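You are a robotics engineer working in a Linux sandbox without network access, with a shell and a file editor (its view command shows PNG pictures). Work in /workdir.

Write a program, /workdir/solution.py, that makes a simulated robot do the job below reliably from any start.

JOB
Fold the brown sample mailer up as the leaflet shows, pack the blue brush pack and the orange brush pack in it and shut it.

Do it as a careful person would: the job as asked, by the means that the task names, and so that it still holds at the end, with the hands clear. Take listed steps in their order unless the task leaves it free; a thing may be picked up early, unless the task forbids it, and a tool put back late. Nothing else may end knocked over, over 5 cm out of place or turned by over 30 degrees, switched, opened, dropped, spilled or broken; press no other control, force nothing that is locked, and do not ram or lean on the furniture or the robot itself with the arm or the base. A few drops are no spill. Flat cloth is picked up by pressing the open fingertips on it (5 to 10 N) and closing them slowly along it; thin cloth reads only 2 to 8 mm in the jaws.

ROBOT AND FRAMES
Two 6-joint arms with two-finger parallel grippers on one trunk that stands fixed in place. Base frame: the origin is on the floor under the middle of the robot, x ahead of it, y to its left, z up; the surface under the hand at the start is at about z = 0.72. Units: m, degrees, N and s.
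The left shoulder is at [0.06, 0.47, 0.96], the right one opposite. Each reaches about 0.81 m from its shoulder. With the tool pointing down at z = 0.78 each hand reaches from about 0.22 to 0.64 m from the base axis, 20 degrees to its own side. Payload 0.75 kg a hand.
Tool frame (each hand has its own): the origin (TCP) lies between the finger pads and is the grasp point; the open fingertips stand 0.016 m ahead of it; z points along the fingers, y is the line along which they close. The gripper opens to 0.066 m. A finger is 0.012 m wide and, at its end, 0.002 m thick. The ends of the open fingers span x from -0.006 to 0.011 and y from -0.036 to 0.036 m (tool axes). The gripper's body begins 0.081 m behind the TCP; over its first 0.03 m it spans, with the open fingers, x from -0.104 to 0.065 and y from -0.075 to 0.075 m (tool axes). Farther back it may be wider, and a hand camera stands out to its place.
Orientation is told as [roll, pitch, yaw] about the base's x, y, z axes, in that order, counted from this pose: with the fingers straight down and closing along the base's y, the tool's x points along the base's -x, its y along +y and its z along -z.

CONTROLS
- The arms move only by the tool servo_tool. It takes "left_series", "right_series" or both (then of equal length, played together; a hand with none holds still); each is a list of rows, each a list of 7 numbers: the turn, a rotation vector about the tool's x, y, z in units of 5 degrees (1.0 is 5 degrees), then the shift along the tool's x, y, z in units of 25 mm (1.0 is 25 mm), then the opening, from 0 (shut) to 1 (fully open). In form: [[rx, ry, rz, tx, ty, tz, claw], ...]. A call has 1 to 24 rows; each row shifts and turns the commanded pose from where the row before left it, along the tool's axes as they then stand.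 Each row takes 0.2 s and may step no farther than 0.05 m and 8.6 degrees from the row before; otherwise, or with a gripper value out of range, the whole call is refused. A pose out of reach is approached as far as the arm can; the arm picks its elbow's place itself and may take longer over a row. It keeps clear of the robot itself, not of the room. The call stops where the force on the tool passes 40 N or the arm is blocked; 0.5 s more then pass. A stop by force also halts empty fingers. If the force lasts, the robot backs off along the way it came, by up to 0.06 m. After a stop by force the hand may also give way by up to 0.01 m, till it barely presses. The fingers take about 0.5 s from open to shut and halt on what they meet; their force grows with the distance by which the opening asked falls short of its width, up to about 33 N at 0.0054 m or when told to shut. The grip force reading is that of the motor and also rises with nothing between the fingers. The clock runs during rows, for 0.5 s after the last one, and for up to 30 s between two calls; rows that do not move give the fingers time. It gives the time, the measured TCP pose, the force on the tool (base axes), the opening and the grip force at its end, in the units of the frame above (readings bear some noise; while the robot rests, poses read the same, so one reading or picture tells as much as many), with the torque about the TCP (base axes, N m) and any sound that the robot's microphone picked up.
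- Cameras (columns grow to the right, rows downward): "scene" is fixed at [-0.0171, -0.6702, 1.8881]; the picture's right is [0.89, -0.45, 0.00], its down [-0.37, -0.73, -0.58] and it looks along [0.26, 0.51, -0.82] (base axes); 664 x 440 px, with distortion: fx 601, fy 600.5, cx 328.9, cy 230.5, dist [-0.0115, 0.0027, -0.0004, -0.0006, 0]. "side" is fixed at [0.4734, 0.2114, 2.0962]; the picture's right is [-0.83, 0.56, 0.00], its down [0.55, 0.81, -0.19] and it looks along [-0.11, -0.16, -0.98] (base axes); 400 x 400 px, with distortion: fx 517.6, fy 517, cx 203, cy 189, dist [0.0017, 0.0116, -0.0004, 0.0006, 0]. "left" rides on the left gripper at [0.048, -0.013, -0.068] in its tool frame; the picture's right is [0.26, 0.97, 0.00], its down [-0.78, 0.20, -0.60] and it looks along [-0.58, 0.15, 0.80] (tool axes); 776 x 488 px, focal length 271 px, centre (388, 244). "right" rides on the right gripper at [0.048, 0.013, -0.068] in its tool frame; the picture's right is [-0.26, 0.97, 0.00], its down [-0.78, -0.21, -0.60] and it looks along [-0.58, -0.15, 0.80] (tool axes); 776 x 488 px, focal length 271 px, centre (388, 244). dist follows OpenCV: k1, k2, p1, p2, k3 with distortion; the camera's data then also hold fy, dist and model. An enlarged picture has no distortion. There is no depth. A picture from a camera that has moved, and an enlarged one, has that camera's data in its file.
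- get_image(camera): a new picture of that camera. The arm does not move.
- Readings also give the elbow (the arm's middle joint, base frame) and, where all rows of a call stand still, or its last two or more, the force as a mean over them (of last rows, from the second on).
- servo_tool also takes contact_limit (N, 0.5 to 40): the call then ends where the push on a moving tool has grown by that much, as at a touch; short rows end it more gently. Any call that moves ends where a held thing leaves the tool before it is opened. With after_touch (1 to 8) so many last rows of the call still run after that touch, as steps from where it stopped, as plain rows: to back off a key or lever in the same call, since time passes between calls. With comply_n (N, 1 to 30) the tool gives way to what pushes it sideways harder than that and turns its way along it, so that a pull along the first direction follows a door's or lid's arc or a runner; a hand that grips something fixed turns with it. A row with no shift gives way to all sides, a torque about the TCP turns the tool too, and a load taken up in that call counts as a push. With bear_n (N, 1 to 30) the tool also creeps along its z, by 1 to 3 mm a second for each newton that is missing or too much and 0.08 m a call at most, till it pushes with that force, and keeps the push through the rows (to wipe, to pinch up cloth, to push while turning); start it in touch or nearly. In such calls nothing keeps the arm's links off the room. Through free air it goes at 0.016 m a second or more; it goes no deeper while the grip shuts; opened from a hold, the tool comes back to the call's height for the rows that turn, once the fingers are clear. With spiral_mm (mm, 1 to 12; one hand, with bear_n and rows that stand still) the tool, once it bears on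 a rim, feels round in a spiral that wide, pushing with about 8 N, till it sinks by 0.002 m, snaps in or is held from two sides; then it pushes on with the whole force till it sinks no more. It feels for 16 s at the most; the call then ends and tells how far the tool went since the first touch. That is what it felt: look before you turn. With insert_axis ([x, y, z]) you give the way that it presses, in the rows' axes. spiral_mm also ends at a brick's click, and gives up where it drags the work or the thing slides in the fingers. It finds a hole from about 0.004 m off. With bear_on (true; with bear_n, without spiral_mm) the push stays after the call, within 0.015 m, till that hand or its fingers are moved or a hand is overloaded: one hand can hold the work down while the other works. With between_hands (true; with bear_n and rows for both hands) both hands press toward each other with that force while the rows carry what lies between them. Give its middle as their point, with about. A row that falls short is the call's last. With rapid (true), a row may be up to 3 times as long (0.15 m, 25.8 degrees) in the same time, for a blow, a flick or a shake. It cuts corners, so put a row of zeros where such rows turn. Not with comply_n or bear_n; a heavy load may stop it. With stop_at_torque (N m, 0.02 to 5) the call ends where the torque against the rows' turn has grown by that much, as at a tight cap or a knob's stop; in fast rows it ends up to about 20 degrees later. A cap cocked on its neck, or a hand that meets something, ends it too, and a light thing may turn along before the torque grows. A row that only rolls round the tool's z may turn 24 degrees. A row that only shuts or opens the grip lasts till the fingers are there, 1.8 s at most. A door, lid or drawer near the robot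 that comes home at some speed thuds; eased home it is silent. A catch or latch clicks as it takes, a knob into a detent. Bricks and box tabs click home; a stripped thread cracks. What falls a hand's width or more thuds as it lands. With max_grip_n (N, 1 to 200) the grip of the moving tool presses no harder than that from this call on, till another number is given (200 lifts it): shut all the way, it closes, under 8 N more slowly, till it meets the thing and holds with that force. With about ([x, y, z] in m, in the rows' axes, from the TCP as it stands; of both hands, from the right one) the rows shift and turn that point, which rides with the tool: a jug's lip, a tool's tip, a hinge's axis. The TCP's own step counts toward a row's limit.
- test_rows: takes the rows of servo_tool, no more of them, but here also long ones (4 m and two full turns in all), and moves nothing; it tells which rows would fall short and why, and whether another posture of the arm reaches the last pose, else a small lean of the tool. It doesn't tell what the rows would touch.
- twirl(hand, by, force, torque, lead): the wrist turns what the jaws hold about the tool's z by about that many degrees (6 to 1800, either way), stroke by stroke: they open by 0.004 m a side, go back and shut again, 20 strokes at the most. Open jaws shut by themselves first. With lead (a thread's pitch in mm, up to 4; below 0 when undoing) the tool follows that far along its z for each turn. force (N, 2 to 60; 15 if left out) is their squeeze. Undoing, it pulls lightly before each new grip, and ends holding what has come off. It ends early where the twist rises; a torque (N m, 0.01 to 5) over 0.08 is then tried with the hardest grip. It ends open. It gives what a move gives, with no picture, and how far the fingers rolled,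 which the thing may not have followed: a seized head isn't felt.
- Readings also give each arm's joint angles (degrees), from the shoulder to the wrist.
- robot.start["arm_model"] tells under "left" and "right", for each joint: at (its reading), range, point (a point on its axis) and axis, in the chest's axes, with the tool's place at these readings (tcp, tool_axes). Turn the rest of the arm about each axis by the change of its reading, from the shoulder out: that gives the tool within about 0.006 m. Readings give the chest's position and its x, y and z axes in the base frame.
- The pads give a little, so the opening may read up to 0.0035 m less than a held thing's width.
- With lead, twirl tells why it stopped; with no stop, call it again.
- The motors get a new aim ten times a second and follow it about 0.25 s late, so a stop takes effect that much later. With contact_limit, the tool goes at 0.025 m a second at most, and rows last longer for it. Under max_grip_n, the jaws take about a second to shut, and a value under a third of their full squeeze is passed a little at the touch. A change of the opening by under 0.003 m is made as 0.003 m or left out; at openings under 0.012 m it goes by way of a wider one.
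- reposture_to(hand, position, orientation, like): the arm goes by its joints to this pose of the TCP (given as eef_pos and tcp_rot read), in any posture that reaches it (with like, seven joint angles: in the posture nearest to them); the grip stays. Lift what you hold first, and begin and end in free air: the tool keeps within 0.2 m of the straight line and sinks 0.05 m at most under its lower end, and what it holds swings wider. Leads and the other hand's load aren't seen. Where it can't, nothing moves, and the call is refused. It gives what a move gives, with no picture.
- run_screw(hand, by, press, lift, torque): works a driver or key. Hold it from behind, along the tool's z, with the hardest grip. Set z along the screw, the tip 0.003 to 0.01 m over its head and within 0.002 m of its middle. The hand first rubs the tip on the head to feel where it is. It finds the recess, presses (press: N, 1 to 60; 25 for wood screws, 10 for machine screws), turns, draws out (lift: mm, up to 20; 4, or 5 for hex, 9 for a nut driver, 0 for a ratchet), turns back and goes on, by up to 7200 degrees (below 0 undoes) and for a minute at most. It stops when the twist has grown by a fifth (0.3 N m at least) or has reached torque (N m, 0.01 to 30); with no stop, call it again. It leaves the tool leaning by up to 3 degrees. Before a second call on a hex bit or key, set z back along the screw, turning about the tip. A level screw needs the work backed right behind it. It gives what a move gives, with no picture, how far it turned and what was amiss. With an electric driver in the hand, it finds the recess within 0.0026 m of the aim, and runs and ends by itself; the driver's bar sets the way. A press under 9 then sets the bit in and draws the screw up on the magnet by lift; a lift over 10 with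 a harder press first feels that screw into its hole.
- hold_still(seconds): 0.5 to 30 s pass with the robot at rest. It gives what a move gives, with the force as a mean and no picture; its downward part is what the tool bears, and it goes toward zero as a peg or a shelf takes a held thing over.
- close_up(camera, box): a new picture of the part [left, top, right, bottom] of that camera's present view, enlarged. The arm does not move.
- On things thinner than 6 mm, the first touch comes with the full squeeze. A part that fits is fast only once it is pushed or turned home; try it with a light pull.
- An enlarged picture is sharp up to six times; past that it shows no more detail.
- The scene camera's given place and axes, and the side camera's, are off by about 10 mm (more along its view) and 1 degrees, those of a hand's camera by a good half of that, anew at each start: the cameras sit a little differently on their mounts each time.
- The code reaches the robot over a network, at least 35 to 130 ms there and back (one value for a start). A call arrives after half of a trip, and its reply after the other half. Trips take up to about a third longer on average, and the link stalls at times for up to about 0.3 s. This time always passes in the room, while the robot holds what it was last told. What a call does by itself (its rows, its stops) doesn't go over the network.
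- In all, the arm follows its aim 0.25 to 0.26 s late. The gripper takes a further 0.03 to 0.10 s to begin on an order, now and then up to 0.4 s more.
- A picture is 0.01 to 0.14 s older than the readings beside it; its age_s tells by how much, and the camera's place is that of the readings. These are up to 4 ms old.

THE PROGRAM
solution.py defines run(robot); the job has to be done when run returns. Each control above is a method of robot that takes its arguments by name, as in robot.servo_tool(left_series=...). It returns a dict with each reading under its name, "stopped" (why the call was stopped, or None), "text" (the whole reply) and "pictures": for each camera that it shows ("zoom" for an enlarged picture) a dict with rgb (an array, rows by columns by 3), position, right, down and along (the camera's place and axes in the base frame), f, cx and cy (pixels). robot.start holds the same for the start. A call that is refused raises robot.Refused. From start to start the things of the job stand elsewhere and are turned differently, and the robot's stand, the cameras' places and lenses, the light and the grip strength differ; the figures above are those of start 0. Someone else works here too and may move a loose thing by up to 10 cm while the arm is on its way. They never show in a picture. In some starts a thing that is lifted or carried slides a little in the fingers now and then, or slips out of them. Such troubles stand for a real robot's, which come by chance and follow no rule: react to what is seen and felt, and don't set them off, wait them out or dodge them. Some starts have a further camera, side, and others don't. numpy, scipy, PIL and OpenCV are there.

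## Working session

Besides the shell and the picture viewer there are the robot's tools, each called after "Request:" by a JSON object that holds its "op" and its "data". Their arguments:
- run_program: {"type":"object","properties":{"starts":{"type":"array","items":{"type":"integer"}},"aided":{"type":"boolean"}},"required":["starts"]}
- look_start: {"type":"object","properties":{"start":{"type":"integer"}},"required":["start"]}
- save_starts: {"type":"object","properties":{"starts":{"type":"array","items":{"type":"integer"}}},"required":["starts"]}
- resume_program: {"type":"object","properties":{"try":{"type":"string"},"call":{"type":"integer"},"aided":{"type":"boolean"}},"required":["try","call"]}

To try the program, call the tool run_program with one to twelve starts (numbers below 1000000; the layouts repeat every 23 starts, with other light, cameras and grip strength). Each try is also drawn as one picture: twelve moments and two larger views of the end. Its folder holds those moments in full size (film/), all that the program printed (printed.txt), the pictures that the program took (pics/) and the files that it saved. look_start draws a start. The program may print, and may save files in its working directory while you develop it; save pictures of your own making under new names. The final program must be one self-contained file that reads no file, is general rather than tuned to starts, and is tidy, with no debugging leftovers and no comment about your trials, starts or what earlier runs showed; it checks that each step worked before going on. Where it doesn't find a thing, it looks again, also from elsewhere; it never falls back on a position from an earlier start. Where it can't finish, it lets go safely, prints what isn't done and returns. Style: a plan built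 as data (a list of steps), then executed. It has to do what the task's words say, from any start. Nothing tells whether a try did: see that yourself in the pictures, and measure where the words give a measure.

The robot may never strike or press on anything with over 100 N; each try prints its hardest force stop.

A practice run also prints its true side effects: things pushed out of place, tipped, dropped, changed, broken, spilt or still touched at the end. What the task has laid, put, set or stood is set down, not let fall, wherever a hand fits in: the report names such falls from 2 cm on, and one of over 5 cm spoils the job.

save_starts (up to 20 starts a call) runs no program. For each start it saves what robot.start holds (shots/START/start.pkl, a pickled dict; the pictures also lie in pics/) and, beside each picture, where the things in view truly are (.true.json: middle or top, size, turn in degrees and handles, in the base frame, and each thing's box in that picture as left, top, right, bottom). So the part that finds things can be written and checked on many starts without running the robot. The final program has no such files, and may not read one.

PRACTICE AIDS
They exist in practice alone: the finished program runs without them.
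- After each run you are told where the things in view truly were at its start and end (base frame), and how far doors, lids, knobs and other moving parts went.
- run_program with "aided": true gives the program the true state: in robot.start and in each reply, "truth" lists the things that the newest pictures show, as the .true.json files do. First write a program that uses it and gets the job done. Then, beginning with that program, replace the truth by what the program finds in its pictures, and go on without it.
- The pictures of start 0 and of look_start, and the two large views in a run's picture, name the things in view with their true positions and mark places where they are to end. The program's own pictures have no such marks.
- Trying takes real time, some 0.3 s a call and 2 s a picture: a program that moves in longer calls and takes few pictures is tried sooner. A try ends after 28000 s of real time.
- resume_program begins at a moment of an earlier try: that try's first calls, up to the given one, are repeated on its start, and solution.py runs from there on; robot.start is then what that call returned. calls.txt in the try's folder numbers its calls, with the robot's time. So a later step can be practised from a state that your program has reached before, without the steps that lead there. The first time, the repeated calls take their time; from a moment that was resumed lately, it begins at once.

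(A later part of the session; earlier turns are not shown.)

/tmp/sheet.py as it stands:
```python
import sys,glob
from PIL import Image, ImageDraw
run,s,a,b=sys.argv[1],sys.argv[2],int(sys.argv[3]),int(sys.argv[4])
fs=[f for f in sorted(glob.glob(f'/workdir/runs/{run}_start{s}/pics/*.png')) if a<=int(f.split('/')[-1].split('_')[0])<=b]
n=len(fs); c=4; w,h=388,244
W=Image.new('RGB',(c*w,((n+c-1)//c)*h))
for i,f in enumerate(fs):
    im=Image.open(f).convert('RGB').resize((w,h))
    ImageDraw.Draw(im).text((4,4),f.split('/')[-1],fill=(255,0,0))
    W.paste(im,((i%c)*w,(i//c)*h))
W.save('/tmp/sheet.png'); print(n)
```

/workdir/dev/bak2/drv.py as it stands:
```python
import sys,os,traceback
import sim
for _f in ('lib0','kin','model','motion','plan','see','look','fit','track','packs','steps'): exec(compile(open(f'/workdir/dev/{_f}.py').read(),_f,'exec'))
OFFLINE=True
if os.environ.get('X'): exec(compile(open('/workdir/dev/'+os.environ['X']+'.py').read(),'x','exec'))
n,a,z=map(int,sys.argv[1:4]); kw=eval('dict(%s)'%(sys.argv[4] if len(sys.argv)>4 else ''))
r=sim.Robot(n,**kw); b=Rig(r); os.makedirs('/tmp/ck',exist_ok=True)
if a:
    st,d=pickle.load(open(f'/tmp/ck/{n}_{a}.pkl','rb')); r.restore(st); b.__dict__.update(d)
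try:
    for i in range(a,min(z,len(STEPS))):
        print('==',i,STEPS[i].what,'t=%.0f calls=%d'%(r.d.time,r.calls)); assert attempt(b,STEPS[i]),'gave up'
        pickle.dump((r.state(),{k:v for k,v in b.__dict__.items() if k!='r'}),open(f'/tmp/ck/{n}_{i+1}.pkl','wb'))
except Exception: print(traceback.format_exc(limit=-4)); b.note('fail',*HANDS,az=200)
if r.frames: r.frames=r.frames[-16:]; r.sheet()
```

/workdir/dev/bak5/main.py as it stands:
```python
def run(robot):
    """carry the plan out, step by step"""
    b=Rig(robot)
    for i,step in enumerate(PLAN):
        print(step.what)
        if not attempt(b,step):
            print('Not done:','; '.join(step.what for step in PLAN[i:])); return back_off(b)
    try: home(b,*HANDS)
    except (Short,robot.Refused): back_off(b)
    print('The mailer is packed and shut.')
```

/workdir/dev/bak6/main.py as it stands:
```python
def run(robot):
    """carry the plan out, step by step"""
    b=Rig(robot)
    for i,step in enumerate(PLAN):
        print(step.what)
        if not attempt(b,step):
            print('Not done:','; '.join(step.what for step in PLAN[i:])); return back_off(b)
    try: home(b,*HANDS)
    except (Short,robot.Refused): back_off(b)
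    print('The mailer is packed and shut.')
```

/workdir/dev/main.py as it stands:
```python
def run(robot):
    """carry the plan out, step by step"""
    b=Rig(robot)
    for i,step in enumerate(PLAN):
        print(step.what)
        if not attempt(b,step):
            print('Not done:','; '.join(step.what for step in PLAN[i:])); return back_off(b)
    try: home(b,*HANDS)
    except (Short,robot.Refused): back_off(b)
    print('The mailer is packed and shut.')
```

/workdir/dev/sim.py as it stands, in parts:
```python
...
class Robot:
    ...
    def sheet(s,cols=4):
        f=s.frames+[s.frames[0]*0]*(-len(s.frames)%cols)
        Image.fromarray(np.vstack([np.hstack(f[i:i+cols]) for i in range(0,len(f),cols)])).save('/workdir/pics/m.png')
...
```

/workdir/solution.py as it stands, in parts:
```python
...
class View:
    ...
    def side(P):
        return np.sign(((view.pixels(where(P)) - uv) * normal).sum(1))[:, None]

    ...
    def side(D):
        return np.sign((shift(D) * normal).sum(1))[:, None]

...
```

```bash
cd /workdir; cat > /tmp/tl.py <<'E'
import sys,glob
run,s,a,b=sys.argv[1],sys.argv[2],int(sys.argv[3]),int(sys.argv[4])
d=f'/workdir/runs/{run}_start{s}/'
L=[l.split() for l in open(d+'calls.txt')]
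pics=[f.split('/')[-1][:-4] for f in sorted(glob.glob(d+'pics/*.png')) if not f.split('/')[-1].startswith('000')]
k=0; prev=0; last=0
for n,t,_,c in L:
    t=float(t); tag='%s%.1f'%(c[0],t-prev); prev=t
    if c=='get_image': tag='[%s#%s]'%(pics[k][:5],n); last=int(pics[k][:3]); k+=1
    if a<=last<=b: print(tag,end=' ')
print()
E
python3 /tmp/tl.py 062 146 311 403; python3 /tmp/tl.py 062 145 309 375; python3 /tmp/tl.py 062 152 346 400; python3 /tmp/sheet.py 062 146 311 397; cp /tmp/sheet.png /tmp/s1.png; python3 /tmp/sheet.py 062 152 346 385
```

```text
[311_l#262] s4.5 s2.4 r1.6 r3.4 r1.1 [318_l#268] r3.9 r3.1 s1.5 [322_l#272] s2.4 s1.5 s1.4 s1.9 s1.6 r1.5 s1.5 r4.9 s1.5 [332_l#282] r5.8 [335_l#284] r9.0 [337_l#286] r4.8 r3.9 r1.1 [341_l#290] s2.2 s1.6 s1.3 s1.2 r3.5 r1.2 s1.3 [349_r#298] r8.3 r1.6 s2.4 s1.2 r3.3 [356_r#304] r8.6 s1.7 s1.6 s5.5 s0.9 h4.6 s2.5 s1.7 r3.4 s1.6 [368_r#315] r8.6 s1.7 s1.9 s5.3 h4.7 s2.6 s1.7 r3.8 s1.7 [378_r#325] s4.5 r2.3 s1.9 s2.0 s2.1 s5.3 h2.6 s3.0 s1.9 r2.3 r3.4 r1.1 [392_r#338] r8.5 s2.3 s1.2 r2.9 [397_r#343] s4.0 s2.4 r1.8 r3.0 [403_r#348] r4.6 s1.6 
[309_l#264] r6.4 s1.2 [312_l#267] s2.2 s1.6 s1.2 s1.2 r2.9 s1.4 [320_r#274] r7.9 s3.4 s1.2 r3.7 [325_r#279] r7.7 s1.6 s1.8 s5.3 h4.6 s2.2 s1.6 r2.4 r2.2 s1.6 [337_r#290] r9.2 s1.6 s1.6 s4.7 h4.6 s2.5 s1.6 r4.1 s1.6 [348_r#300] s4.9 r2.1 s1.8 s2.1 s2.0 s5.2 h2.6 s3.1 s1.8 r2.4 r3.4 r1.0 [362_r#313] r8.1 s3.4 s1.3 r2.8 [367_r#318] s3.9 s2.6 r1.8 r2.5 [372_r#323] r5.1 [375_r#325] r6.7 s1.2 
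[346_r#299] r7.6 s2.3 s1.2 r2.8 [351_r#304] s3.8 s2.7 r1.8 r2.5 [357_r#309] r4.7 s1.4 [360_r#312] s2.2 s1.4 s1.5 s1.4 s1.9 s1.8 r1.5 r5.0 s1.4 [370_l#322] r6.9 [373_l#324] r6.4 r3.3 s1.4 [377_r#328] r4.6 [379_r#330] s2.4 s1.6 s1.2 s1.3 r3.3 r1.3 [386_l#337] s4.9 r1.3 s1.9 s2.0 s2.1 s5.2 h2.6 s3.1 s1.9 r3.9 [398_l#348] r8.1 r1.8 r1.1 s1.6 s1.8 s3.1 h1.6 s3.1 s1.6 s1.9 r1.8 r1.3 s1.6 
13
8
```

View /tmp/s1.png

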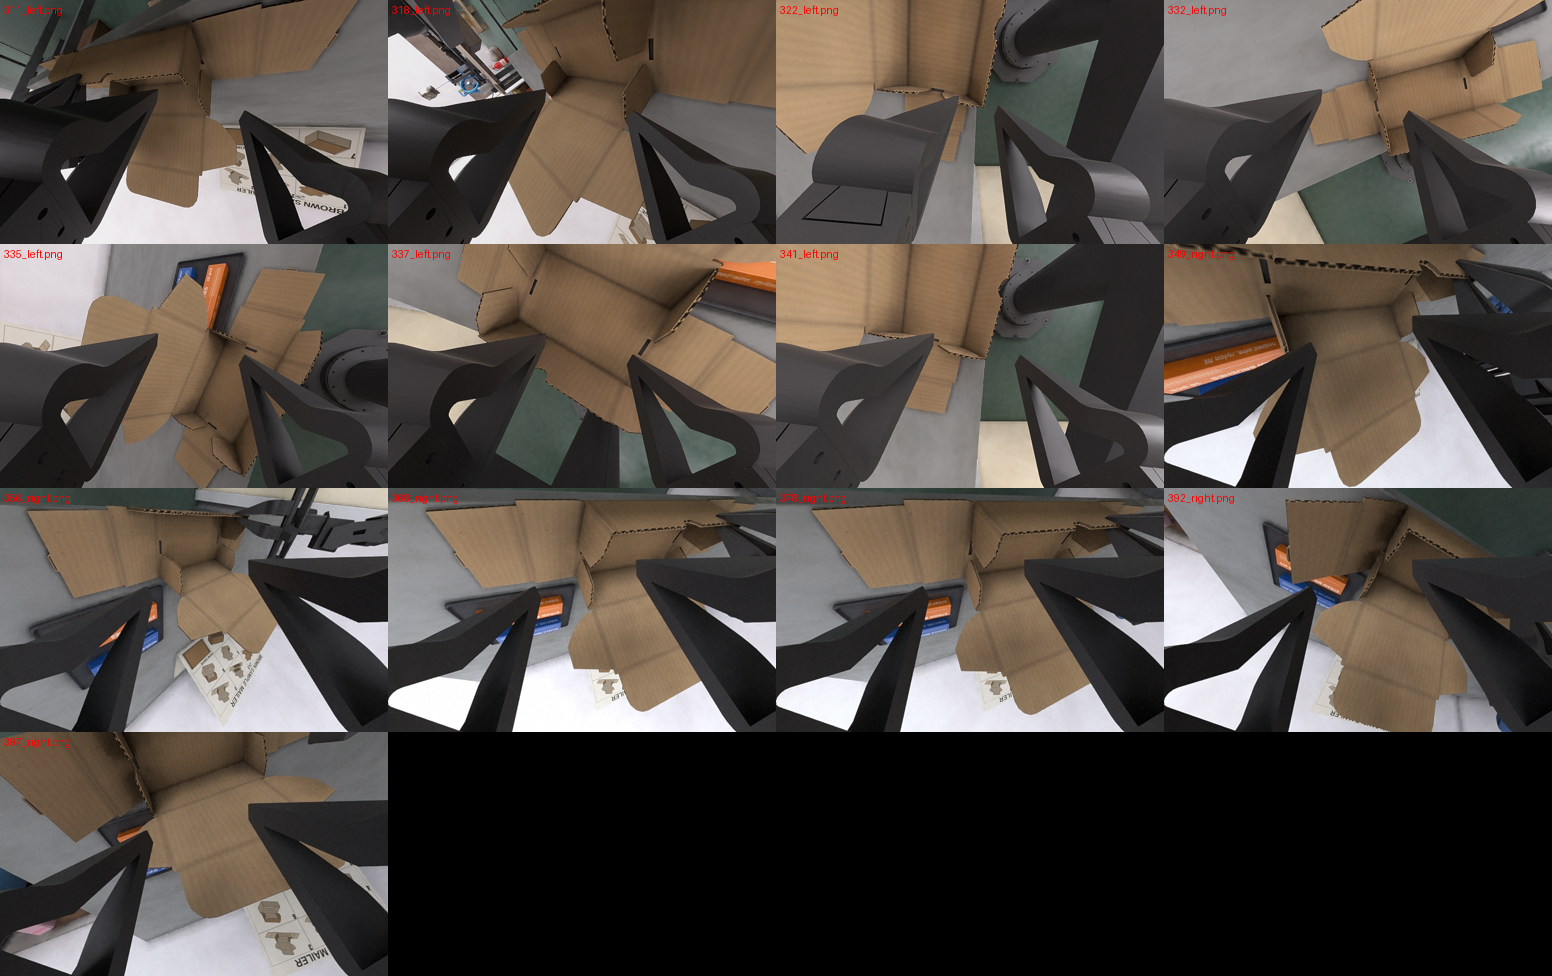

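View /tmp/sheet.png

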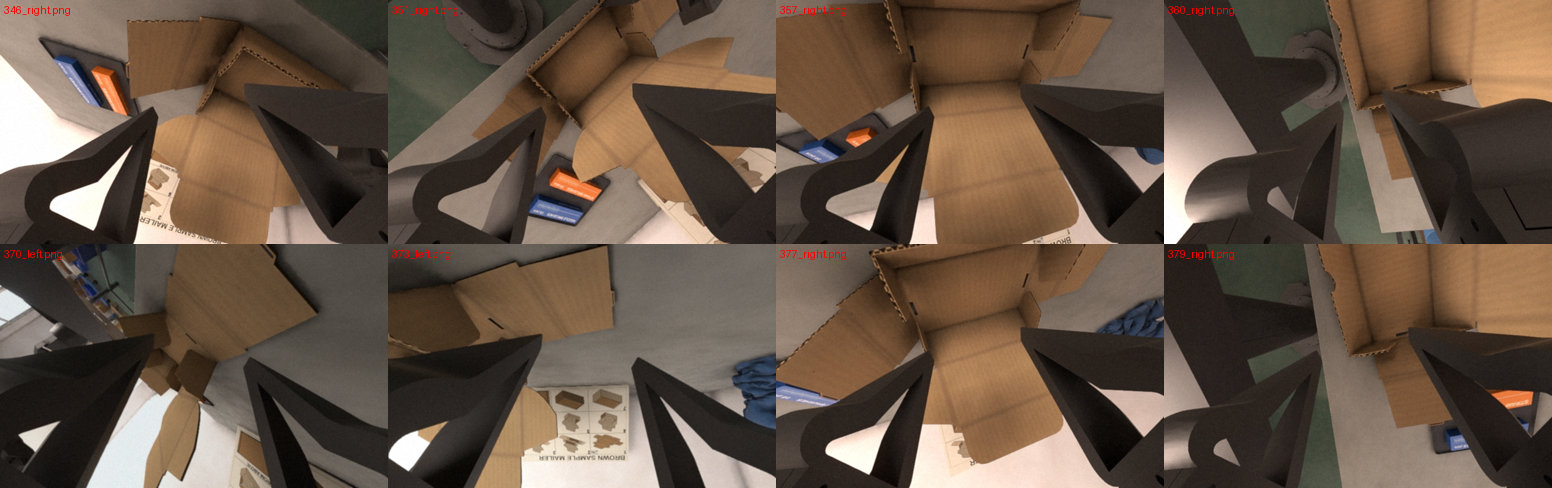

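```bash
cd /workdir; python3 - <<'E'
from PIL import Image
W=Image.new('RGB',(1500,1000))
for i,(s,n,c,box) in enumerate([(142,262,'left',(180,100,430,350)),(152,251,'left',(180,80,430,330)),(142,278,'left',(170,0,420,250)),(142,253,'right',(270,0,520,250)),(152,243,'right',(270,0,520,250)),(141,272,'right',(270,0,520,250))]):
    W.paste(Image.open(f'runs/062_start{s}/pics/{n:03d}_{c}.png').convert('RGB').crop(box).resize((500,500),Image.LANCZOS),((i%3)*500,(i//3)*500))
W.save('/tmp/sheet.png')
E
sed -n '143,198p;884,963p;1101,1172p' solution.py
```

```text
def _mirror(half):
    """An outline from its left half."""
    return half + [(x, -y) for x, y in half[::-1]]


def _panels():
    """Each panel's parent, hinge point, hinge axis and outline (mm, on the flat blank)."""
    P = {
        'floor': (None, (0, 0), (0, 1), _mirror([(-51.5, 93.3), (51.5, 93.3)])),
        'front': (
            'floor', (-51.5, 0), (0, 1), _mirror([(-51.5, 90), (-113.9, 90), (-113.9, 11.5), (-108, 10), (-103.5, 4.5)])
        ),
        'back': ('floor', (51.5, 0), (0, -1), _mirror([(51.5, 90), (114.5, 90)])),
        'lid': ('back', (114.5, 0), (0, -1), _mirror([(114.5, 82), (214.1, 82)])),
        'tuck': (
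            'lid',
            (214.1, 0),
            (0, -1),
            _mirror([(214.1, 78.6), (251, 78.6), (259, 77), (265.5, 72.5), (270.3, 66), (272, 58)])
        )
    }
    for n, s in (('L', 1), ('R', -1)):

        def add(name, parent, y, pts):
            P[name + n] = (parent, (0, s * y), (s, 0), [(a, s * b) for a, b in pts])

        ear = [(54.8, 90), (54.8, 134), (58.8, 138), (96.5, 138), (111, 113), (112.6, 90)]
        add('fear', 'front', 90, [(-a, b) for a, b in ear])
        add('bear', 'back', 90, ear)
        add(
            'wing',
            'lid',
            82,
            [
                (117.5, 82), (118.5, 91), (122, 101), (128, 111), (136, 119.5), (147, 128.5), (160, 137), (189.3, 137),
                (209, 82)
            ]
        )
        add('outer', 'floor', 93.3, [(-52.9, 93.3), (52.9, 93.3), (52.9, 156.3), (-52.9, 156.3)])
        add('top', 'outer' + n, 156.3, [(-48.8, 156.3), (48.8, 156.3), (48.6, 163), (-48.6, 163)])
        add(
            'inner',
            'top' + n,
            163,
            [
                (-48.6, 163), (48.6, 163), (46, 224.8), (10, 224.8), (8.5, 227.8), (-8.5, 227.8), (-10, 224.8),
                (-46, 224.8)
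            ]
        )
    return P


PANELS = _panels()
NAMES = list(PANELS)
HINGES = NAMES[1:]

class View:
    """A picture, the place it was taken from, and its distance map to the outline of the brown board."""

    def __init__(self, pic, R, p):
        self.f, self.centre, self.R, self.p = (pic['f'], np.array([pic['cx'], pic['cy']]), R, p)
        self.read = (R, p)
        self.rgb = pic['rgb']
        self.size = np.array(self.rgb.shape[1::-1])
        self.log = np.log(cv2.GaussianBlur(self.rgb.astype(np.float32), (0, 0), 0.8) + 5)
        self.blind = np.zeros(self.rgb.shape[:2], np.uint8)

    def pixels(self, P, pose=None):
        """Where points show in the picture."""
        R, p = pose or (self.R, self.p)
        d = (P - p) @ R
        return self.centre + self.f * d[..., :2] / np.maximum(d[..., 2:], 0.001)

    def fill(self, mask, P, grow=0):
        """Paint a convex body."""
        if ((P - self.p) @ self.R[:, 2] < 0.006).any():
            P = (
                P[:, None, None] + (P[None] - P[:, None])[:, :, None] * np.linspace(0, 0.5, 12)[:, None]
            ).reshape(-1, 3)
            P = P[(P - self.p) @ self.R[:, 2] > 0.006]
        if len(P) > 2:
            hull = cv2.convexHull(np.round(self.pixels(P) * 16).astype(np.int32))
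            cv2.fillConvexPoly(mask, hull, 1, shift=4)
            if grow:
                cv2.polylines(mask, [hull], True, 1, 2 * grow, shift=4)

    def at(self, image, uv, outside=0):
        """An image's values at these pixels."""
        return map_coordinates(image, [uv[..., 1], uv[..., 0]], order=1, cval=outside, output=np.float32)

    def free(self, P):
        """Which points are in the picture and not behind the robot."""
        uv = self.pixels(P)
        return (self.at(self.blind, uv, 1) == 0) & ((P - self.p) @ self.R[:, 2] > 0.02) & (uv > 4).all(-1) & (
            uv < self.size - 5
        ).all(-1)

    def cast(self):
        """The colour cast, taken from the board on the table."""
        P = block(np.arange(0.2, 0.62, 0.004), np.arange(-0.15, 0.5, 0.004), [TABLE])
        uv = self.pixels(P[self.free(P)]).astype(int)
        c = self.log[uv[:, 1], uv[:, 0]]
        c = c[:, :1] - c[:, 1:]
        c = c[(c[:, 1] > 0.33) & (c[:, 1] < 0.8)]
        if len(c) < 200:
            return None
        counts, bins = np.histogram(c[:, 1], np.arange(0.33, 0.8, 0.02))
        return np.median(c[abs(c[:, 1] - bins[counts.argmax()]) < 0.06], axis=0) - [0.19, 0.45]

    def sort_colours(self, cast):
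        """Sort the pixels into brown board, the packs' colours and the rest."""
        green, self.warm = np.moveaxis(self.log[..., :1] - self.log[..., 1:] - cast.astype(np.float32), -1, 0)
        fits = np.minimum.reduce(
            [self.warm - 0.22, 1.05 - self.warm, 0.16 - abs(green - 0.42 * self.warm), self.log[..., 0] - 3.0]
        )
        self.brown = cv2.morphologyEx((fits > 0).astype(np.uint8), cv2.MORPH_OPEN, np.ones((3, 3)))
        self.distance = distance_map(np.where(cv2.dilate(self.brown, np.ones((3, 3))) > 0, fits, -0.2))
        self.shade = self.log[..., 1].copy()
        blue = (self.warm < -0.25) & (green < -0.05) & (self.log[..., 2] > 3)
        orange = ((self.warm > 1.15) | (green - 0.3 * self.warm > 0.17) & (self.warm > 0.45)) & (self.log[..., 0] > 3.5)
        self.colour = {
            name: cv2.morphologyEx((m & (self.blind == 0)).astype(np.uint8), cv2.MORPH_OPEN, np.ones((2, 2)))
            for name, m in zip(PACKS, (blue, orange))
        }
        self.vote = np.where(self.blind | blue | orange | (self.log[..., 0] < 3.2), 0, 2.0 * self.brown - 1)[::3, ::3]

    def ground(self, uv, height):
        """The points at a height that these pixels show."""
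        rays = np.c_[(uv - self.centre) / self.f, np.ones(len(uv))] @ self.R.T
        return self.p + rays * ((height - self.p[2]) / np.minimum(rays[:, 2], -0.01))[:, None]

    def shows(self, P, pose, angles):
        """Which points neither the robot nor the mailer hides."""
        M, c = turned(pose)
        return self.free(P) & ~hidden((P - c) @ M, (self.p - c) @ M, *panel_frames(angles), np.full(len(P), -1))

def snap(rig, hand):
    """A picture from a hand's camera."""
    a = rig.arm[hand]
    reply = rig.robot.get_image(camera=hand)
    view = View(reply['pictures'][hand], *a.camera())
    view.q = a.q.copy()
    for P in arm_parts(a)[:4]:
        view.fill(view.blind, P, 4 if a.shots else 14)
    for P in arm_parts(rig.arm[OTHER[hand]]):
        view.fill(view.blind, P, 4)
    if rig.load and hand == 'right':
        p, R = a.pose
        view.fill(view.blind, p + rig.load.corners @ R.T, 10)
    if a.cast is None:
        a.cast = view.cast()
    view.sort_colours(np.array([0.05, 0.1]) if a.cast is None else a.cast)
    return view


def solve_arms(rig):
    """The joint and camera offsets of both arms, and the blank's place, that explain all shots."""

    def misfit(x):
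        cals = dict(zip(HANDS, x[:24].reshape(2, 12)))
        M, c = turned(x[24:])
        out = [(x[24:] - pose_of(rig)) / [0.03, 0.03, 0.05]]
        for hand, cal in cals.items():
            turn, p0 = (rotation(cal[6:9]) @ MOUNT[hand][1], MOUNT[hand][0] + cal[9:])
            out.append(cal / np.repeat([1, 3, 0.008, 0.007], 3))
            for q, Rc, pc, weight in rig.arm[hand].shots:
                p, R = fk(hand, q + cal[:6])
                out.append(weight @ np.r_[rotvec(M.T @ R @ turn @ Rc.T), (p + R @ p0 - c) @ M - pc])
        return np.concatenate(out)

    scale = np.r_[np.tile(np.repeat([1, 1, 0.01, 0.003], 3), 2), 0.003, 0.003, 0.01]
    x0 = np.r_[rig.arm['left'].cal, rig.arm['right'].cal, pose_of(rig)]
    x = x0 + scale * (
        least_squares(
            lambda u: misfit(x0 + scale * (u - 1)), np.ones(len(x0)), loss='soft_l1', f_scale=1.5, diff_step=0.001,
            max_nfev=20
        ).x
        - 1
    )
    for hand, cal in zip(HANDS, x[:24].reshape(2, 12)):
        a = rig.arm[hand]
        a.cal = cal
        a.goal = fk(hand, a.q_goal + cal[:6])
    set_pose(rig, x[24:])


def shots_apart(rig):
    """How far (mm) the shots, but for the worst one, disagree about the blank's place."""
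    corners = block((-0.1, 0.1), (-0.1, 0.1), (0,))
    errors = []
    for a in rig.arm.values():
        for q, Rc, pc, _ in a.shots:
            R, p = a.camera(q)
            errors.append(
                np.linalg.norm((corners - pc) @ Rc @ R.T + p - rig.centre - corners @ rig.axes.T, axis=1).mean() * 1000
            )
    return sorted(errors)[-2]


def add_shot(rig, hand, view):
    """Add a picture of the flat blank to an arm's calibration, if its outline fits."""
    weight = fit_camera(view, pose_of(rig))
    a = rig.arm[hand]
    if weight is not None:
        T = np.kron(np.eye(2), rig.axes)
        a.shots.append((view.q, rig.axes.T @ view.R, (view.p - rig.centre) @ rig.axes, weight @ T))
        solve_arms(rig)
```

View /tmp/sheet.png

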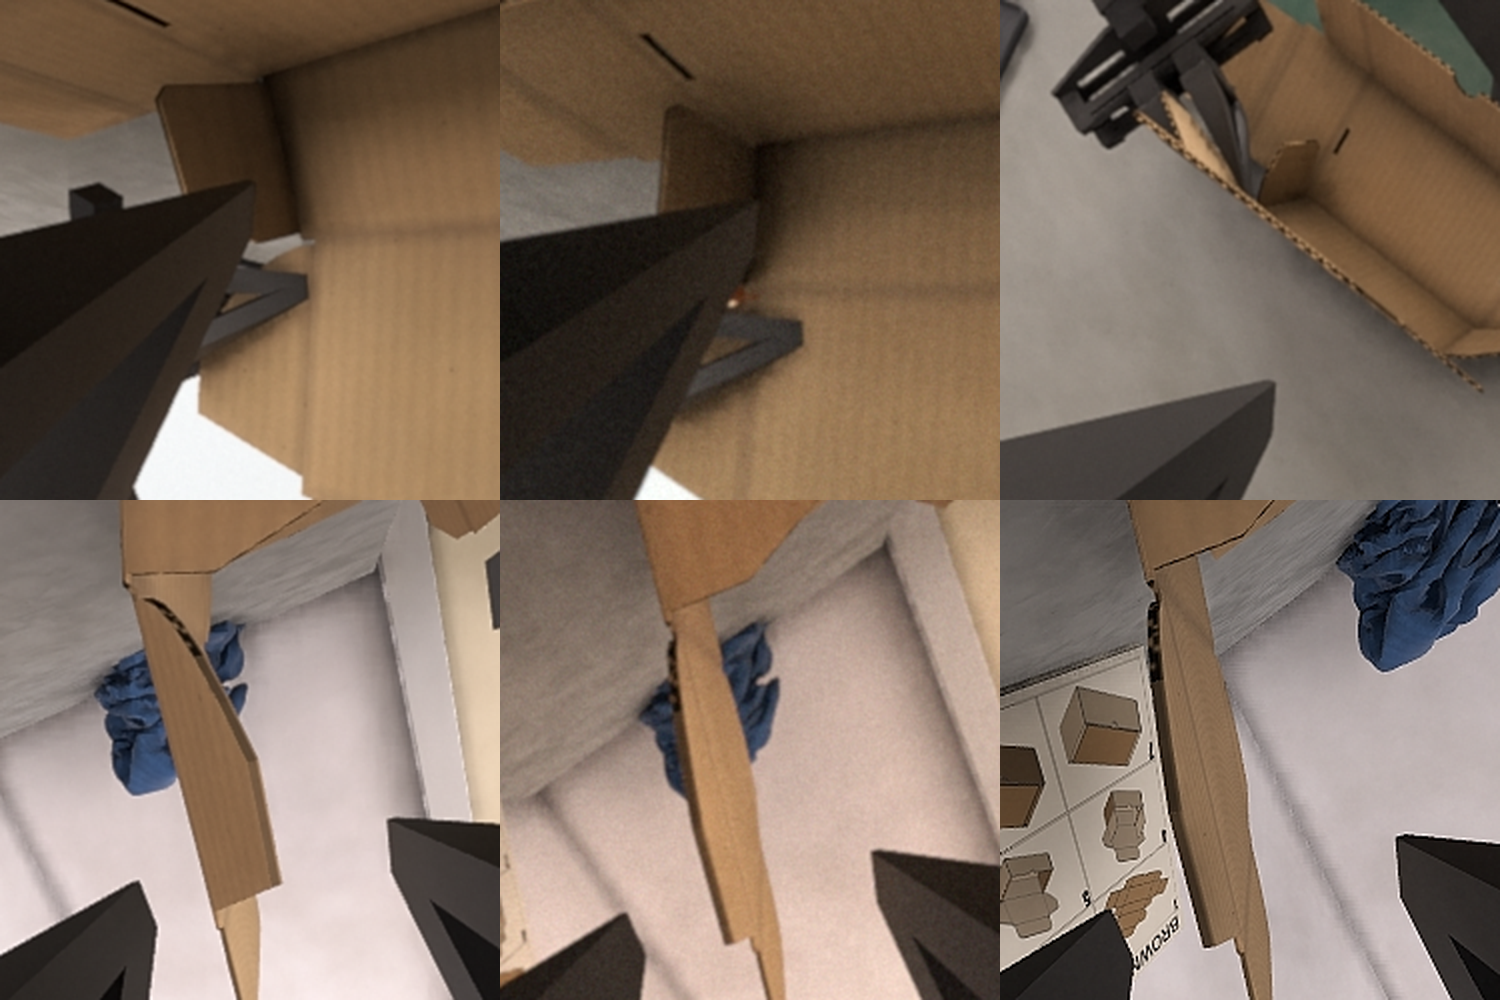

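```bash
cd /workdir; python3 - <<'E'
from PIL import Image
W=Image.new('RGB',(1552,976))
for i,f in enumerate(['062_start142/pics/240_right','062_start142/pics/248_right','062_start152/pics/232_right']):
    W.paste(Image.open(f'runs/{f}.png').convert('RGB'),((i%2)*776,(i//2)*488))
import glob
print(glob.glob('runs/063_start142/pics/*.png'))
f=[f for f in sorted(glob.glob('runs/063_start142/pics/*side.png'))][-1]
W.paste(Image.open(f).convert('RGB').resize((488,488)),(776,488))
W.save('/tmp/sheet.png')
E
cat dev/drv.py; sed -n '625,697p' solution.py; grep -n "ATTITUDES" -A6 solution.py | head -30
```

```text
['runs/063_start142/pics/232_scene.png', 'runs/063_start142/pics/233_side.png', 'runs/063_start142/pics/234_left.png', 'runs/063_start142/pics/235_right.png']
import sys,os,traceback,time
import sim
for _f in ('lib0','kin','model','motion','plan','see','look','fit','track','packs','steps','aids'): exec(compile(open(f'/workdir/dev/{_f}.py').read(),_f,'exec'))
OFFLINE=True; EYES=os.environ.get('E'); CK=os.environ.get('CK','/tmp/ck'+'e'*bool(EYES)); EVENT=None
for _f in ['off']*(not EYES)+os.environ.get('X','').split(): exec(compile(open(f'/workdir/dev/{_f}.py').read(),_f,'exec'))
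n,a,z=map(int,sys.argv[1:4]); kw=eval('dict(%s)'%(sys.argv[4] if len(sys.argv)>4 else ''))
r=sim.Robot(n,**kw); b=Rig(r); os.makedirs(CK,exist_ok=True); t0=time.time(); r.event=EVENT
if a:
    st,d=pickle.load(open(f'{CK}/{n}_{a}.pkl','rb')); r.restore(st); b.__dict__.update(d); b.seen=state_of(b)
try:
    for i in range(a,min(z,len(PLAN))):
        b.tag=i; print('==',i,PLAN[i].what,'t=%.0f calls=%d real %.0f'%(r.d.time,r.calls,time.time()-t0),flush=True); assert attempt(b,PLAN[i]),'gave up'
        if not os.environ.get('NOSAVE'): pickle.dump((r.state(),{k:v for k,v in b.__dict__.items() if k!='r'}),open(f'{CK}/{n}_{i+1}.pkl','wb'))
except Exception: print(traceback.format_exc(limit=-4)); b.note('fail',*HANDS,az=200)
if r.frames: r.frames=r.frames[-16:]; r.sheet()
def edges(*spans, step=14):
    """Points along the edges of a box."""
    G = np.stack(
        np.meshgrid(*[np.linspace(a, b, max(2, int((b - a) / step) + 1)) for a, b in spans], indexing='ij'), -1
    )
    k = np.zeros(G.shape[:3], int)
    k[[0, -1]] += 1
    k[:, [0, -1]] += 1
    k[:, :, [0, -1]] += 1
    return G[k >= 2]


def hand_points(hand, width=0):
    """Points on the surface of a hand, the fingers first (mm, tool frame)."""
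    y = -13 * SIDE[hand]
    P = [
        edges((-30, 30), (-76, 76), (-100, -70)),
        edges((-104, -30), (-24, 24), (-135, -81)),
        edges((30, 66), (y - 14, y + 14), (-95, -72)),
        edges((-30, 30), (-40, 40), (-280, -130), step=30)
    ]
    for t in np.arange(78, 21, -8):
        x0, x1, y = [np.interp(t, [0, 20, 56, 66], v) for v in ((-1, -9, -24, -28), (9, 16, 30, 34), (2, 10.6, 26, 26))]
        P.insert(0, [(x, s * (y + width / 2), 16 - t) for x in (x0, 4, x1) for s in (1, -1)])
    return np.vstack(P)


def clearance(P, angles, pushed=(), nearest=24, spare=5):
    """How far sets of points (mm, mailer frame) keep from the raised panels, and how deep they reach through the pushed
    one.
    """
    Rs, ts = panel_frames(angles)
    d = P[..., 2].copy()
    through = np.zeros(len(P))
    for n, R, t, out in zip(NAMES, Rs, ts * 1000, OUTSIDE):
        if R[2, 2] > 0.99 and t[2] < 8 and n not in pushed:
            continue
        q = (P - t) @ R
        u = q[..., :2] + [130, 240]
        c = np.clip(u, 0, [419, 479])
        beside = out[c[..., 0].astype(int), c[..., 1].astype(int)] + np.abs(u - c).sum(-1)
        if n in pushed:
            through = np.maximum(through, np.where((beside < 2) & (q[..., 2] < 12), q[..., 2] + 2, 0).max(1))
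        else:
            d = np.minimum(d, np.hypot(beside, q[..., 2]) + np.where(np.arange(P.shape[1]) < nearest, spare, 0))
            depth = np.where(beside < 1, q[..., 2], 0)[:, nearest:]
            through = np.maximum(through, np.minimum(depth.max(1), -depth.min(1)))
    return (d.min(-1), np.maximum(through, 0))


def heights(rig, P):
    """How high points (mm, mailer frame) lie above the table, or above the packs on the tray."""
    q = (P @ rig.axes.T / 1000 + rig.centre - [*rig.tray[:2], 0]) @ rotation([0, 0, rig.tray[2]])
    return P[..., 2] - 24 * (abs(q[..., :2]) < [0.09, 0.1]).all(-1)


def edge_gap(p, R, angles):
    """How far the cut edges keep from the body of hands at these poses (mm, mailer frame)."""
    Rs, ts = panel_frames(angles)
    E = (np.einsum('nij,nj->ni', Rs[EDGE_PANEL], EDGE_POINT) + ts[EDGE_PANEL])[EDGE_HINGE < 0][::2] * 1000
    q = (E[E[:, 2] > 12] - p[:, None]) @ R
    return np.min(
        [
            np.linalg.norm(np.maximum(abs(q - middle) - half, 0), axis=-1).min(1, initial=99)
            for middle, half in (
                ((0, 0, -85), (30, 76, 15)), ((48, 0, -84), (18, 27, 12)), ((-67, 0, -108), (37, 24, 27)),
                ((0, 0, -190), (30, 40, 90))
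            )
        ],
        axis=0
    )


751:ATTITUDES = np.array(
752-    [
753-        tilted(t, az) @ attitude(UPWARD, np.array([cos(r), sin(r), 0]))
754-        for t in range(0, 66, 8)
755-        for az in np.linspace(0, 360, int(30 * sin(t)) + 1, endpoint=False)
756-        for r in range(0, 360, 20)
757-    ]
--
817:    R = rig.axes @ ATTITUDES
818-    return (rig.centre + (rig.axes @ P - R @ [4, 0, 16]) / 1000, R, 0, angles, pushed, dislike)
819-
820-
821-def point(panel, angles, P):
822-    """A panel's flat point in the mailer frame (mm)."""
823-    Rs, ts = panel_frames(angles)
--
1273:    R = ATTITUDES[rng.integers(len(ATTITUDES), size=8 * count)]
1274-    a = rig.arm[hand]
1275-    p = (
1276-        np.array(targets)[rng.integers(len(targets), size=len(R))]
1277-        - R @ unit([-0.22, 0, 1]) * rng.choice(distances, len(R))[:, None] - R @ MOUNT[hand][0]
1278-    )
1279-    q, spare = room_near(rig, hand, p, R, a.q_goal)
```

View /tmp/sheet.png

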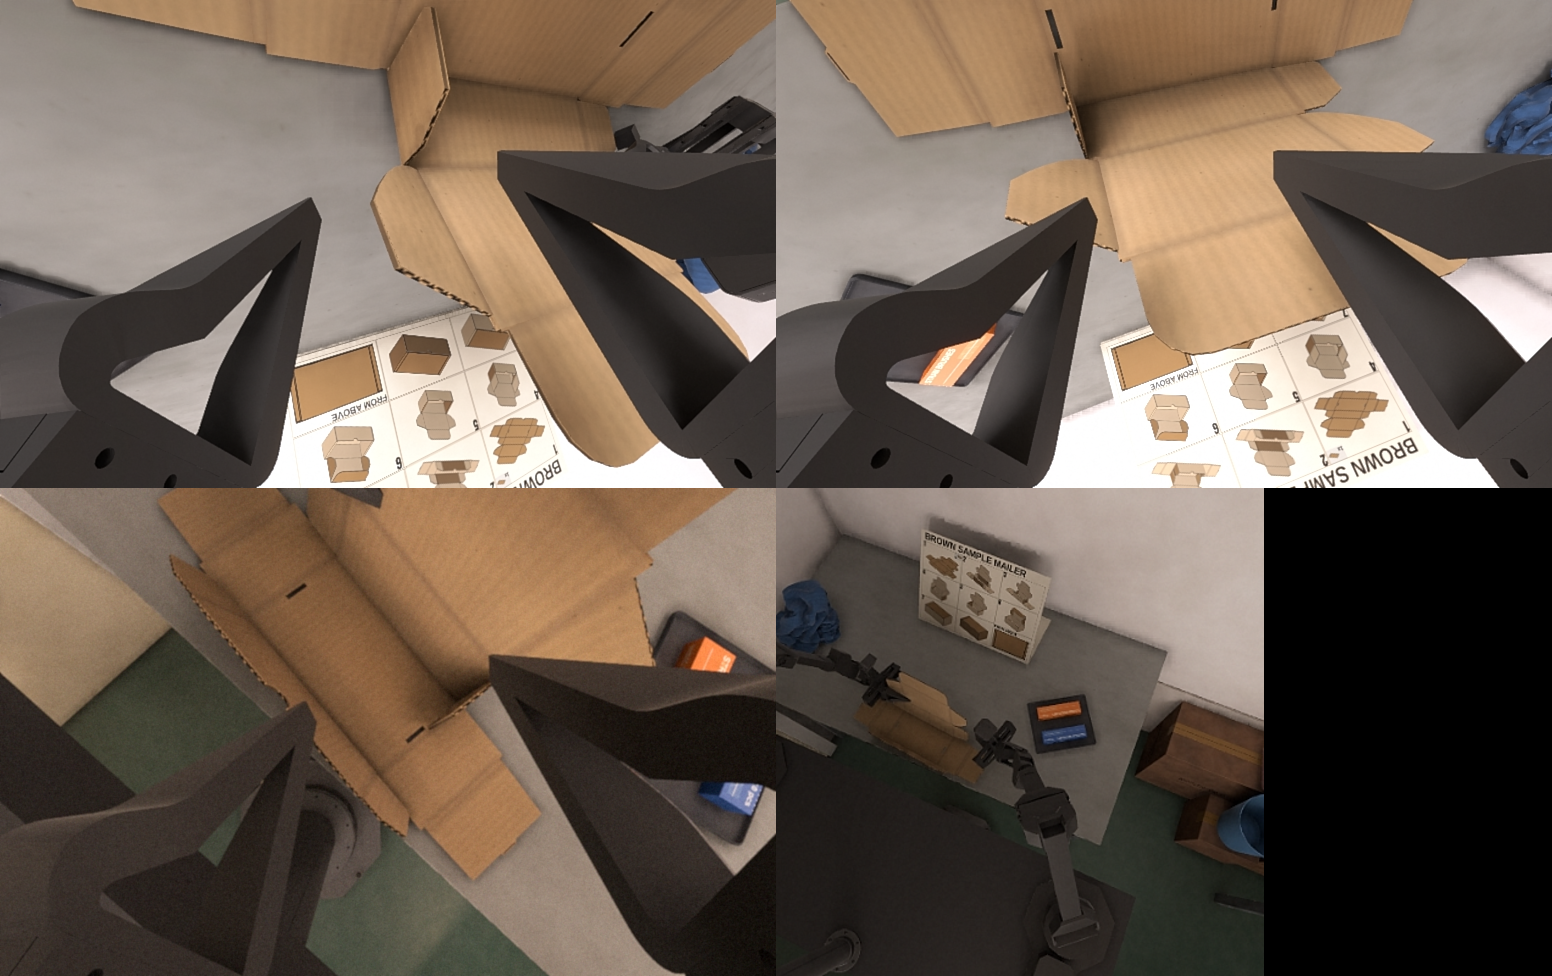

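```bash
cd /workdir/dev; sed -n '/^== 5/,/^== 8/p' /tmp/out/4.txt | cut -c1-200; cat off.py | head -40; grep -n "def turn_ear" -A26 steps.py; grep -n "def lid_grip" -A22 steps.py; grep -n "def hold_by" -A16 steps.py;  grep -n "def attempt" -A24 steps.py main.py
```

```text
== 5 bring the mailer near t=185 calls=88 real 35
   place [ 0.355  0.12  -6.   ] spare [30. 19. 17. 11.]
   route 0 start gap 0.180 lack 0.000
   steer 14 (89,90,-7) (89,88,-7)
   travel left 3 2 [ 68.  inf  35. -18.  inf  36.]
lid gripped l[63 60 80] F[0 0 0] w3  |m [0 0] -0 t0 R.tipp>innerR:6 R.tipm>innerR:11 L.tipp>lid:23 L.tipm>lid:22 L.finm>bearL:0
   place [ 0.355  0.12  -6.   ] spare [30. 19. 17. 11.]
   route 0 start gap 0.179 lack 0.000
carried to [ 0.355  0.12  -6.   ] l[67 63 79] F[0 2 3] w3 front=72 back=78 lid=2 |m [-1  3] 0 t0 L.tipp>lid:24 L.tipm>lid:24 L.finm>bearL:0
== 6 turn the right back ear in t=207 calls=100 real 44
   steer 9 (56,-101,136) (48,-110,131) (48,-110,131) (40,-126,156) (32,-135,139) (32,-135,139)
start r[  84 -158   48] F[0 0 0] w0  |m [0 0] -0 t0 L.tipp>lid:23 L.tipm>lid:23 L.finm>bearL:0
ear in r[ 39 -59  29] F[-1 -3  1] w0 bearL=7 bearR=157 |m [ 0 -1] 0 t0 L.tipp>lid:23 L.tipm>lid:24 L.finm>bearL:0 R.tipp>bearR:12 R.tipm>bearR:3
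ear done r[  15 -140  110] F[0 0 0] w0 bearR=93 |m [ 0 -1] 0 t0 L.tipp>lid:24 L.tipm>lid:23 L.finm>bearL:0 R.tipm>bearR:2
== 7 turn the left back ear in t=226 calls=107 real 51
   place [ 0.355  0.12  -6.   ] spare [30. 19. 17. 11.]
   route 0 start gap 0.139 lack 0.000
   steer 18 (89,-90,5) (89,-90,6)
   travel right 4 9 [67. inf 49. 56. inf 31.]
lid gripped r[ 68 -60  78] F[ 0 -1  0] w3 lid=0 bearL=8 |m [0 0] -0 t0 R.tipp>lid:23 R.tipm>lid:23
   steer 9 (40,126,-156) (48,110,-160) (48,110,-160) (40,126,-156) (40,126,-156) (40,126,-156)
start l[ 84 158  47] F[0 0 0] w0 back=80 |m [0 0] -0 t0 R.tipp>lid:23 R.tipm>lid:23
ear in l[36 59 28] F[-1  3  0] w0 lid=1 bearL=152 |m [0 0] -0 t0 R.tipp>lid:24 R.tipm>lid:24 L.tipp>bearL:3
ear done l[ 15 140 109] F[0 0 0] w0 back=79 bearL=90 |m [ 0 -1] -0 t0 R.tipp>lid:23 R.tipm>lid:24 L.tipp>bearL:4
== 8 turn the left front ear in t=266 calls=126 real 68
"""truth instead of pictures, for quick offline checks"""
def look(b,h,*wanted,views=1):
    x=b.truth(); pose,b.ang=unpack(x); set_pose(b,pose); b.seen=x
def glance(b,h): pass
def snap(b,h): return None
def true_pack(b,name):
    B=b.r.d.body(name.split()[0]); return Pack(B.xpos.copy(),B.xmat.reshape(3,3)@ex([0,0,np.pi/2]),FLAT)
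def fit_pack(b,views,name,rough): return 1,true_pack(b,name)
def locate_pack(b,h,name,near): b.packs[name]=true_pack(b,name); b.found(name,b.packs[name]); return b.packs[name]
def survey(b):
    for h in HANDS: b.swing(h,np.r_[HOME[h],0,90,45]); b.jaws(h,66)
    look(b,0); t=b.T['black sample tray']; b.tray=np.array([*t['centre'][:2],np.radians(t['yaw'])]); note_room(b)
PLAN[0]=PLAN[0]._replace(act=survey)
279:def turn_ear(b,h,wall):
280-    """push an ear in with the fingertips, far past square, and let it come back"""
281-    s=SIDE[h]; e=1 if wall=='back' else -1; panel=wall[0]+'ear'+h[0].upper(); start=b.ang[panel]
282-    def at(a,gap=0,rise=0):
283-        P=point(panel,{**b.ang,panel:a},(e*78,s*np.interp(a,[25,70],[129 if wall=='back' else 124,128]),-4.5-gap))
284-        return poke(b,P+UPWARD*rise,{panel:a},[panel])
285-    way=steer(b,h,[poke(b,np.array([e*84,s*158,48]),{},[panel]),at(start,12,4)]+[at(a) for a in np.linspace(start,157+4*min(b.attempt,2),9)]+[at(a) for a in (130,105,86)]+[at(86,14,4),poke(b,np.array([e*15,s*140,55]),{panel:86},[panel])])
286-    approach(b,h,way[0],60); b.note('start',h)
287-    b.move(h,way[1:11],step=0.012,ang=6); b.note('ear in',h,az=90*s,el=50,half=0.17); b.wait(4)
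288-    b.move(h,way[11:],step=0.02,ang=7); leave(b,h,55); b.note('ear done',h); b.ang[panel]=91; look(b,h,panel,wall)
289-def chain(h):
290-    """the panels of a hand's side wall, from the floor outward"""
291-    return [k+h[0].upper() for k in ('outer','top','inner')]
292-def on_flap(h,r,*angles,X=6):
293-    """a point under the inner wall when the side wall's hinges stand at these angles"""
294-    return point(chain(h)[2],dict(zip(chain(h),angles)),(X,SIDE[h]*r,-1.35))
295-def flap_finger(b,h,which,P,up,width):
296-    """a station for the upper (1) or lower (-1) finger of a hand that comes from the side"""
297-    s=SIDE[h]; return leaned(b,np.array(P,float),np.array([0,s*cos(up),sin(up)]),which*np.array([0,-s*sin(up),cos(up)]),width,dict.fromkeys(chain(h),0),most=32)
298-def raise_wall(b,h):
299-    """tip the mailer with the holding hand, get a finger under the side flap and lift the outer wall"""
300-    s=SIDE[h]; g=OTHER[h]; finger=lambda *v:flap_finger(b,h,-1,*v); level=b.arm[g].goal
301-    enter=[finger((-24,s*y,z),45,66) for y,z in ((241,13),(208,11))]
302-    rise=[finger(on_flap(h,r,*A),up,66) for r,A,up in ((172,(12,1,1),42),(168,(30,2,1),38),(170,(50,3,2),32),(174,(72,4,3),28),(180,(90,9,6),26))]
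303-    way=steer(b,h,enter+rise+[finger((6,s*y,z),up,66) for y,z,up in ((150,68,26),(215,60,30),(240,75,34))])
304-    b.bear(g,0); b.move(g,[(*tipped(b,*level),0)]); approach(b,h,way[0],50,10); b.note('before',h)
305-    b.move(h,way[1:2],step=0.008); b.note('in',h); b.bear(g,10); b.move(g,[(*level,0)])
219:def lid_grip(b,h,back,Y,width,most=41):
220-    """a station for holding the lid by its side, just above the back wall"""
221-    A={'back':back,'lid':0}; station=beside(b,h,'lid',A,point('lid',A,(130,SIDE[h]*Y,0)),width,None,range(1,most+1,8),15)
222-    return (*station[:3],{'back':0,'lid':0,'sway':(back,)},(),station[5])
223-def take_lid(b,h):
224-    """hold the mailer by its upright lid, clear of where it may be carried"""
225-    start=b.ang['back']+b.ang['lid']; held=89 if b.latched else 80; grip=lid_grip(b,h,held,60,0)
226-    way=steer(b,h,[lid_grip(b,h,start,150,44),lid_grip(b,h,start,60,44),grip]+carried(b,grip,ear_place(b)[2::3]),rigid=True)
227-    approach(b,h,way[0],40,15); b.move(h,way[1:2],step=0.015); b.jaws(h,0); b.note('lid gripped',h)
228-    if not 1<b.arm[h].width<7: raise Short('the lid is not in the jaws')
229-    b.bear(h,2); b.move(h,way[2:3]); b.ang['back']=held-b.ang['lid']
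230-def take_side(b,h):
231-    """hold the mailer by a finished side wall, leaning away from the lid"""
232-    s=SIDE[h]; body=np.array([-sin(26),0,cos(26)]); at=lambda width,back=0:leaned(b,np.array([-14,s*(90+width/2),46])+body*back,body,np.array([0,s,0]),width,dict.fromkeys(chain(h)+[k+'ear'+h[0].upper() for k in 'fb'],0),most=20,step=4)
233-    way=steer(b,h,[at(30,45),at(30),borne(at(10)),at(10)],rigid=True)
234-    approach(b,h,way[0],30,20); b.move(h,way[1:2]); b.jaws(h,0,20); b.note('side gripped',h,az=200)
235-    if not 5<b.arm[h].width<17: raise Short('the side wall is not in the jaws')
236-def bear_down(b,h):
237-    """press the held mailer on the table"""
238-    b.bear(h,10); b.move(h,[b.here(h)])
239-# A way to hold the mailer: the hand, how it takes hold, and how far (mm) it draws back to let go.
240-Hold=namedtuple('Hold','hand take back')
241-HOLDS={'pin':Hold('right',pin,0),'side':Hold('right',take_side,65),**{h+' lid':Hold(h,take_lid,95) for h in HANDS},**{h+' front':Hold(h,take_front,40) for h in HANDS}}
249:def hold_by(b,holder):
250-    """change over to this way of holding the mailer: pinned flat, by a wall or the lid, or not at all"""
251-    if b.holder and (b.holder!=holder or holder!='pin' and b.arm[HOLDS[holder].hand].width<0.8): let_go(b)
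252-    if b.holder==holder: return
253-    h,take,_=HOLDS[holder]; home(b,OTHER[h])
254-    if take is not pin: look(b,h,'back' if take is take_lid else 'front')
255-    take(b,h); b.holder=holder
256-    if take is not pin: bear_down(b,h); look(b,OTHER[h],'back')
257-def ear_needs(b,e):
258-    """what the right hand has to reach to turn its front (-1) or back (1) ear"""
259-    R=b.M@np.array([tilted(t,az)@attitude(UPWARD,np.array([cos(r),sin(r),0])) for t in (40,60) for az in (-80,-110) for r in range(0,360,90)])
260-    return [('right',[(b.c+(b.M@P-R@[4,0,16])/1000,R)]) for P in ((e*84,-158,48),(e*37,-56,28))]
261-def ear_place(b):
262-    """a route to where the right hand can turn its back ear and hold the mailer for the left ears"""
263-    return find_place(b,outline(b.ang),(0.355,0.12,-3),(0.03,0.03,8),[*ear_needs(b,1),front_need(b,'right'),('right',[lid_grip(b,'right',80,Y,0,9) for Y in (60,183)])])
264-def flap_place(b):
265-    """a route to where the right hand can turn its front ear and get under its side flap"""
steps.py:512:def attempt(b,step):
steps.py-513-    """do one step till its check is met; after a mishap, back off and look again, and bring the mailer back within reach"""
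steps.py-514-    slides=[other for other in PLAN[:PLAN.index(step)] if other.act is slide]; crowded=0; b.target=None
steps.py-515-    for tries in range(8):
steps.py-516-        b.attempt=min(tries,4)
steps.py-517-        try:
steps.py-518-            if b.astray:
steps.py-519-                back_off(b)
steps.py-520-                if b.seen is not None: look(b,HANDS[1-tries%2],*step.hinges,'wingL','wingR',views=2)
steps.py-521-                b.astray=False
steps.py-522-                if step.done(b): return True
steps.py-523-                if crowded and slides: hold_by(b,slides[-1].holder if crowded%2 else 'left lid'); slide(b,*slides[-1].args); b.target=None
steps.py-524-            hold_by(b,step.holder)
steps.py-525-            if step.args and not step.holder: home(b,OTHER[step.args[0]])
steps.py-526-            step.act(b,*step.args)
steps.py-527-            if step.done(b): return True
steps.py-528-            print('  not yet')
steps.py-529-        except Exception as why:
steps.py-530-            b.failed(why); print('  stopped:',why); b.astray=True; crowded=(crowded+1)*isinstance(why,NoWay)
steps.py-531-    return False
```

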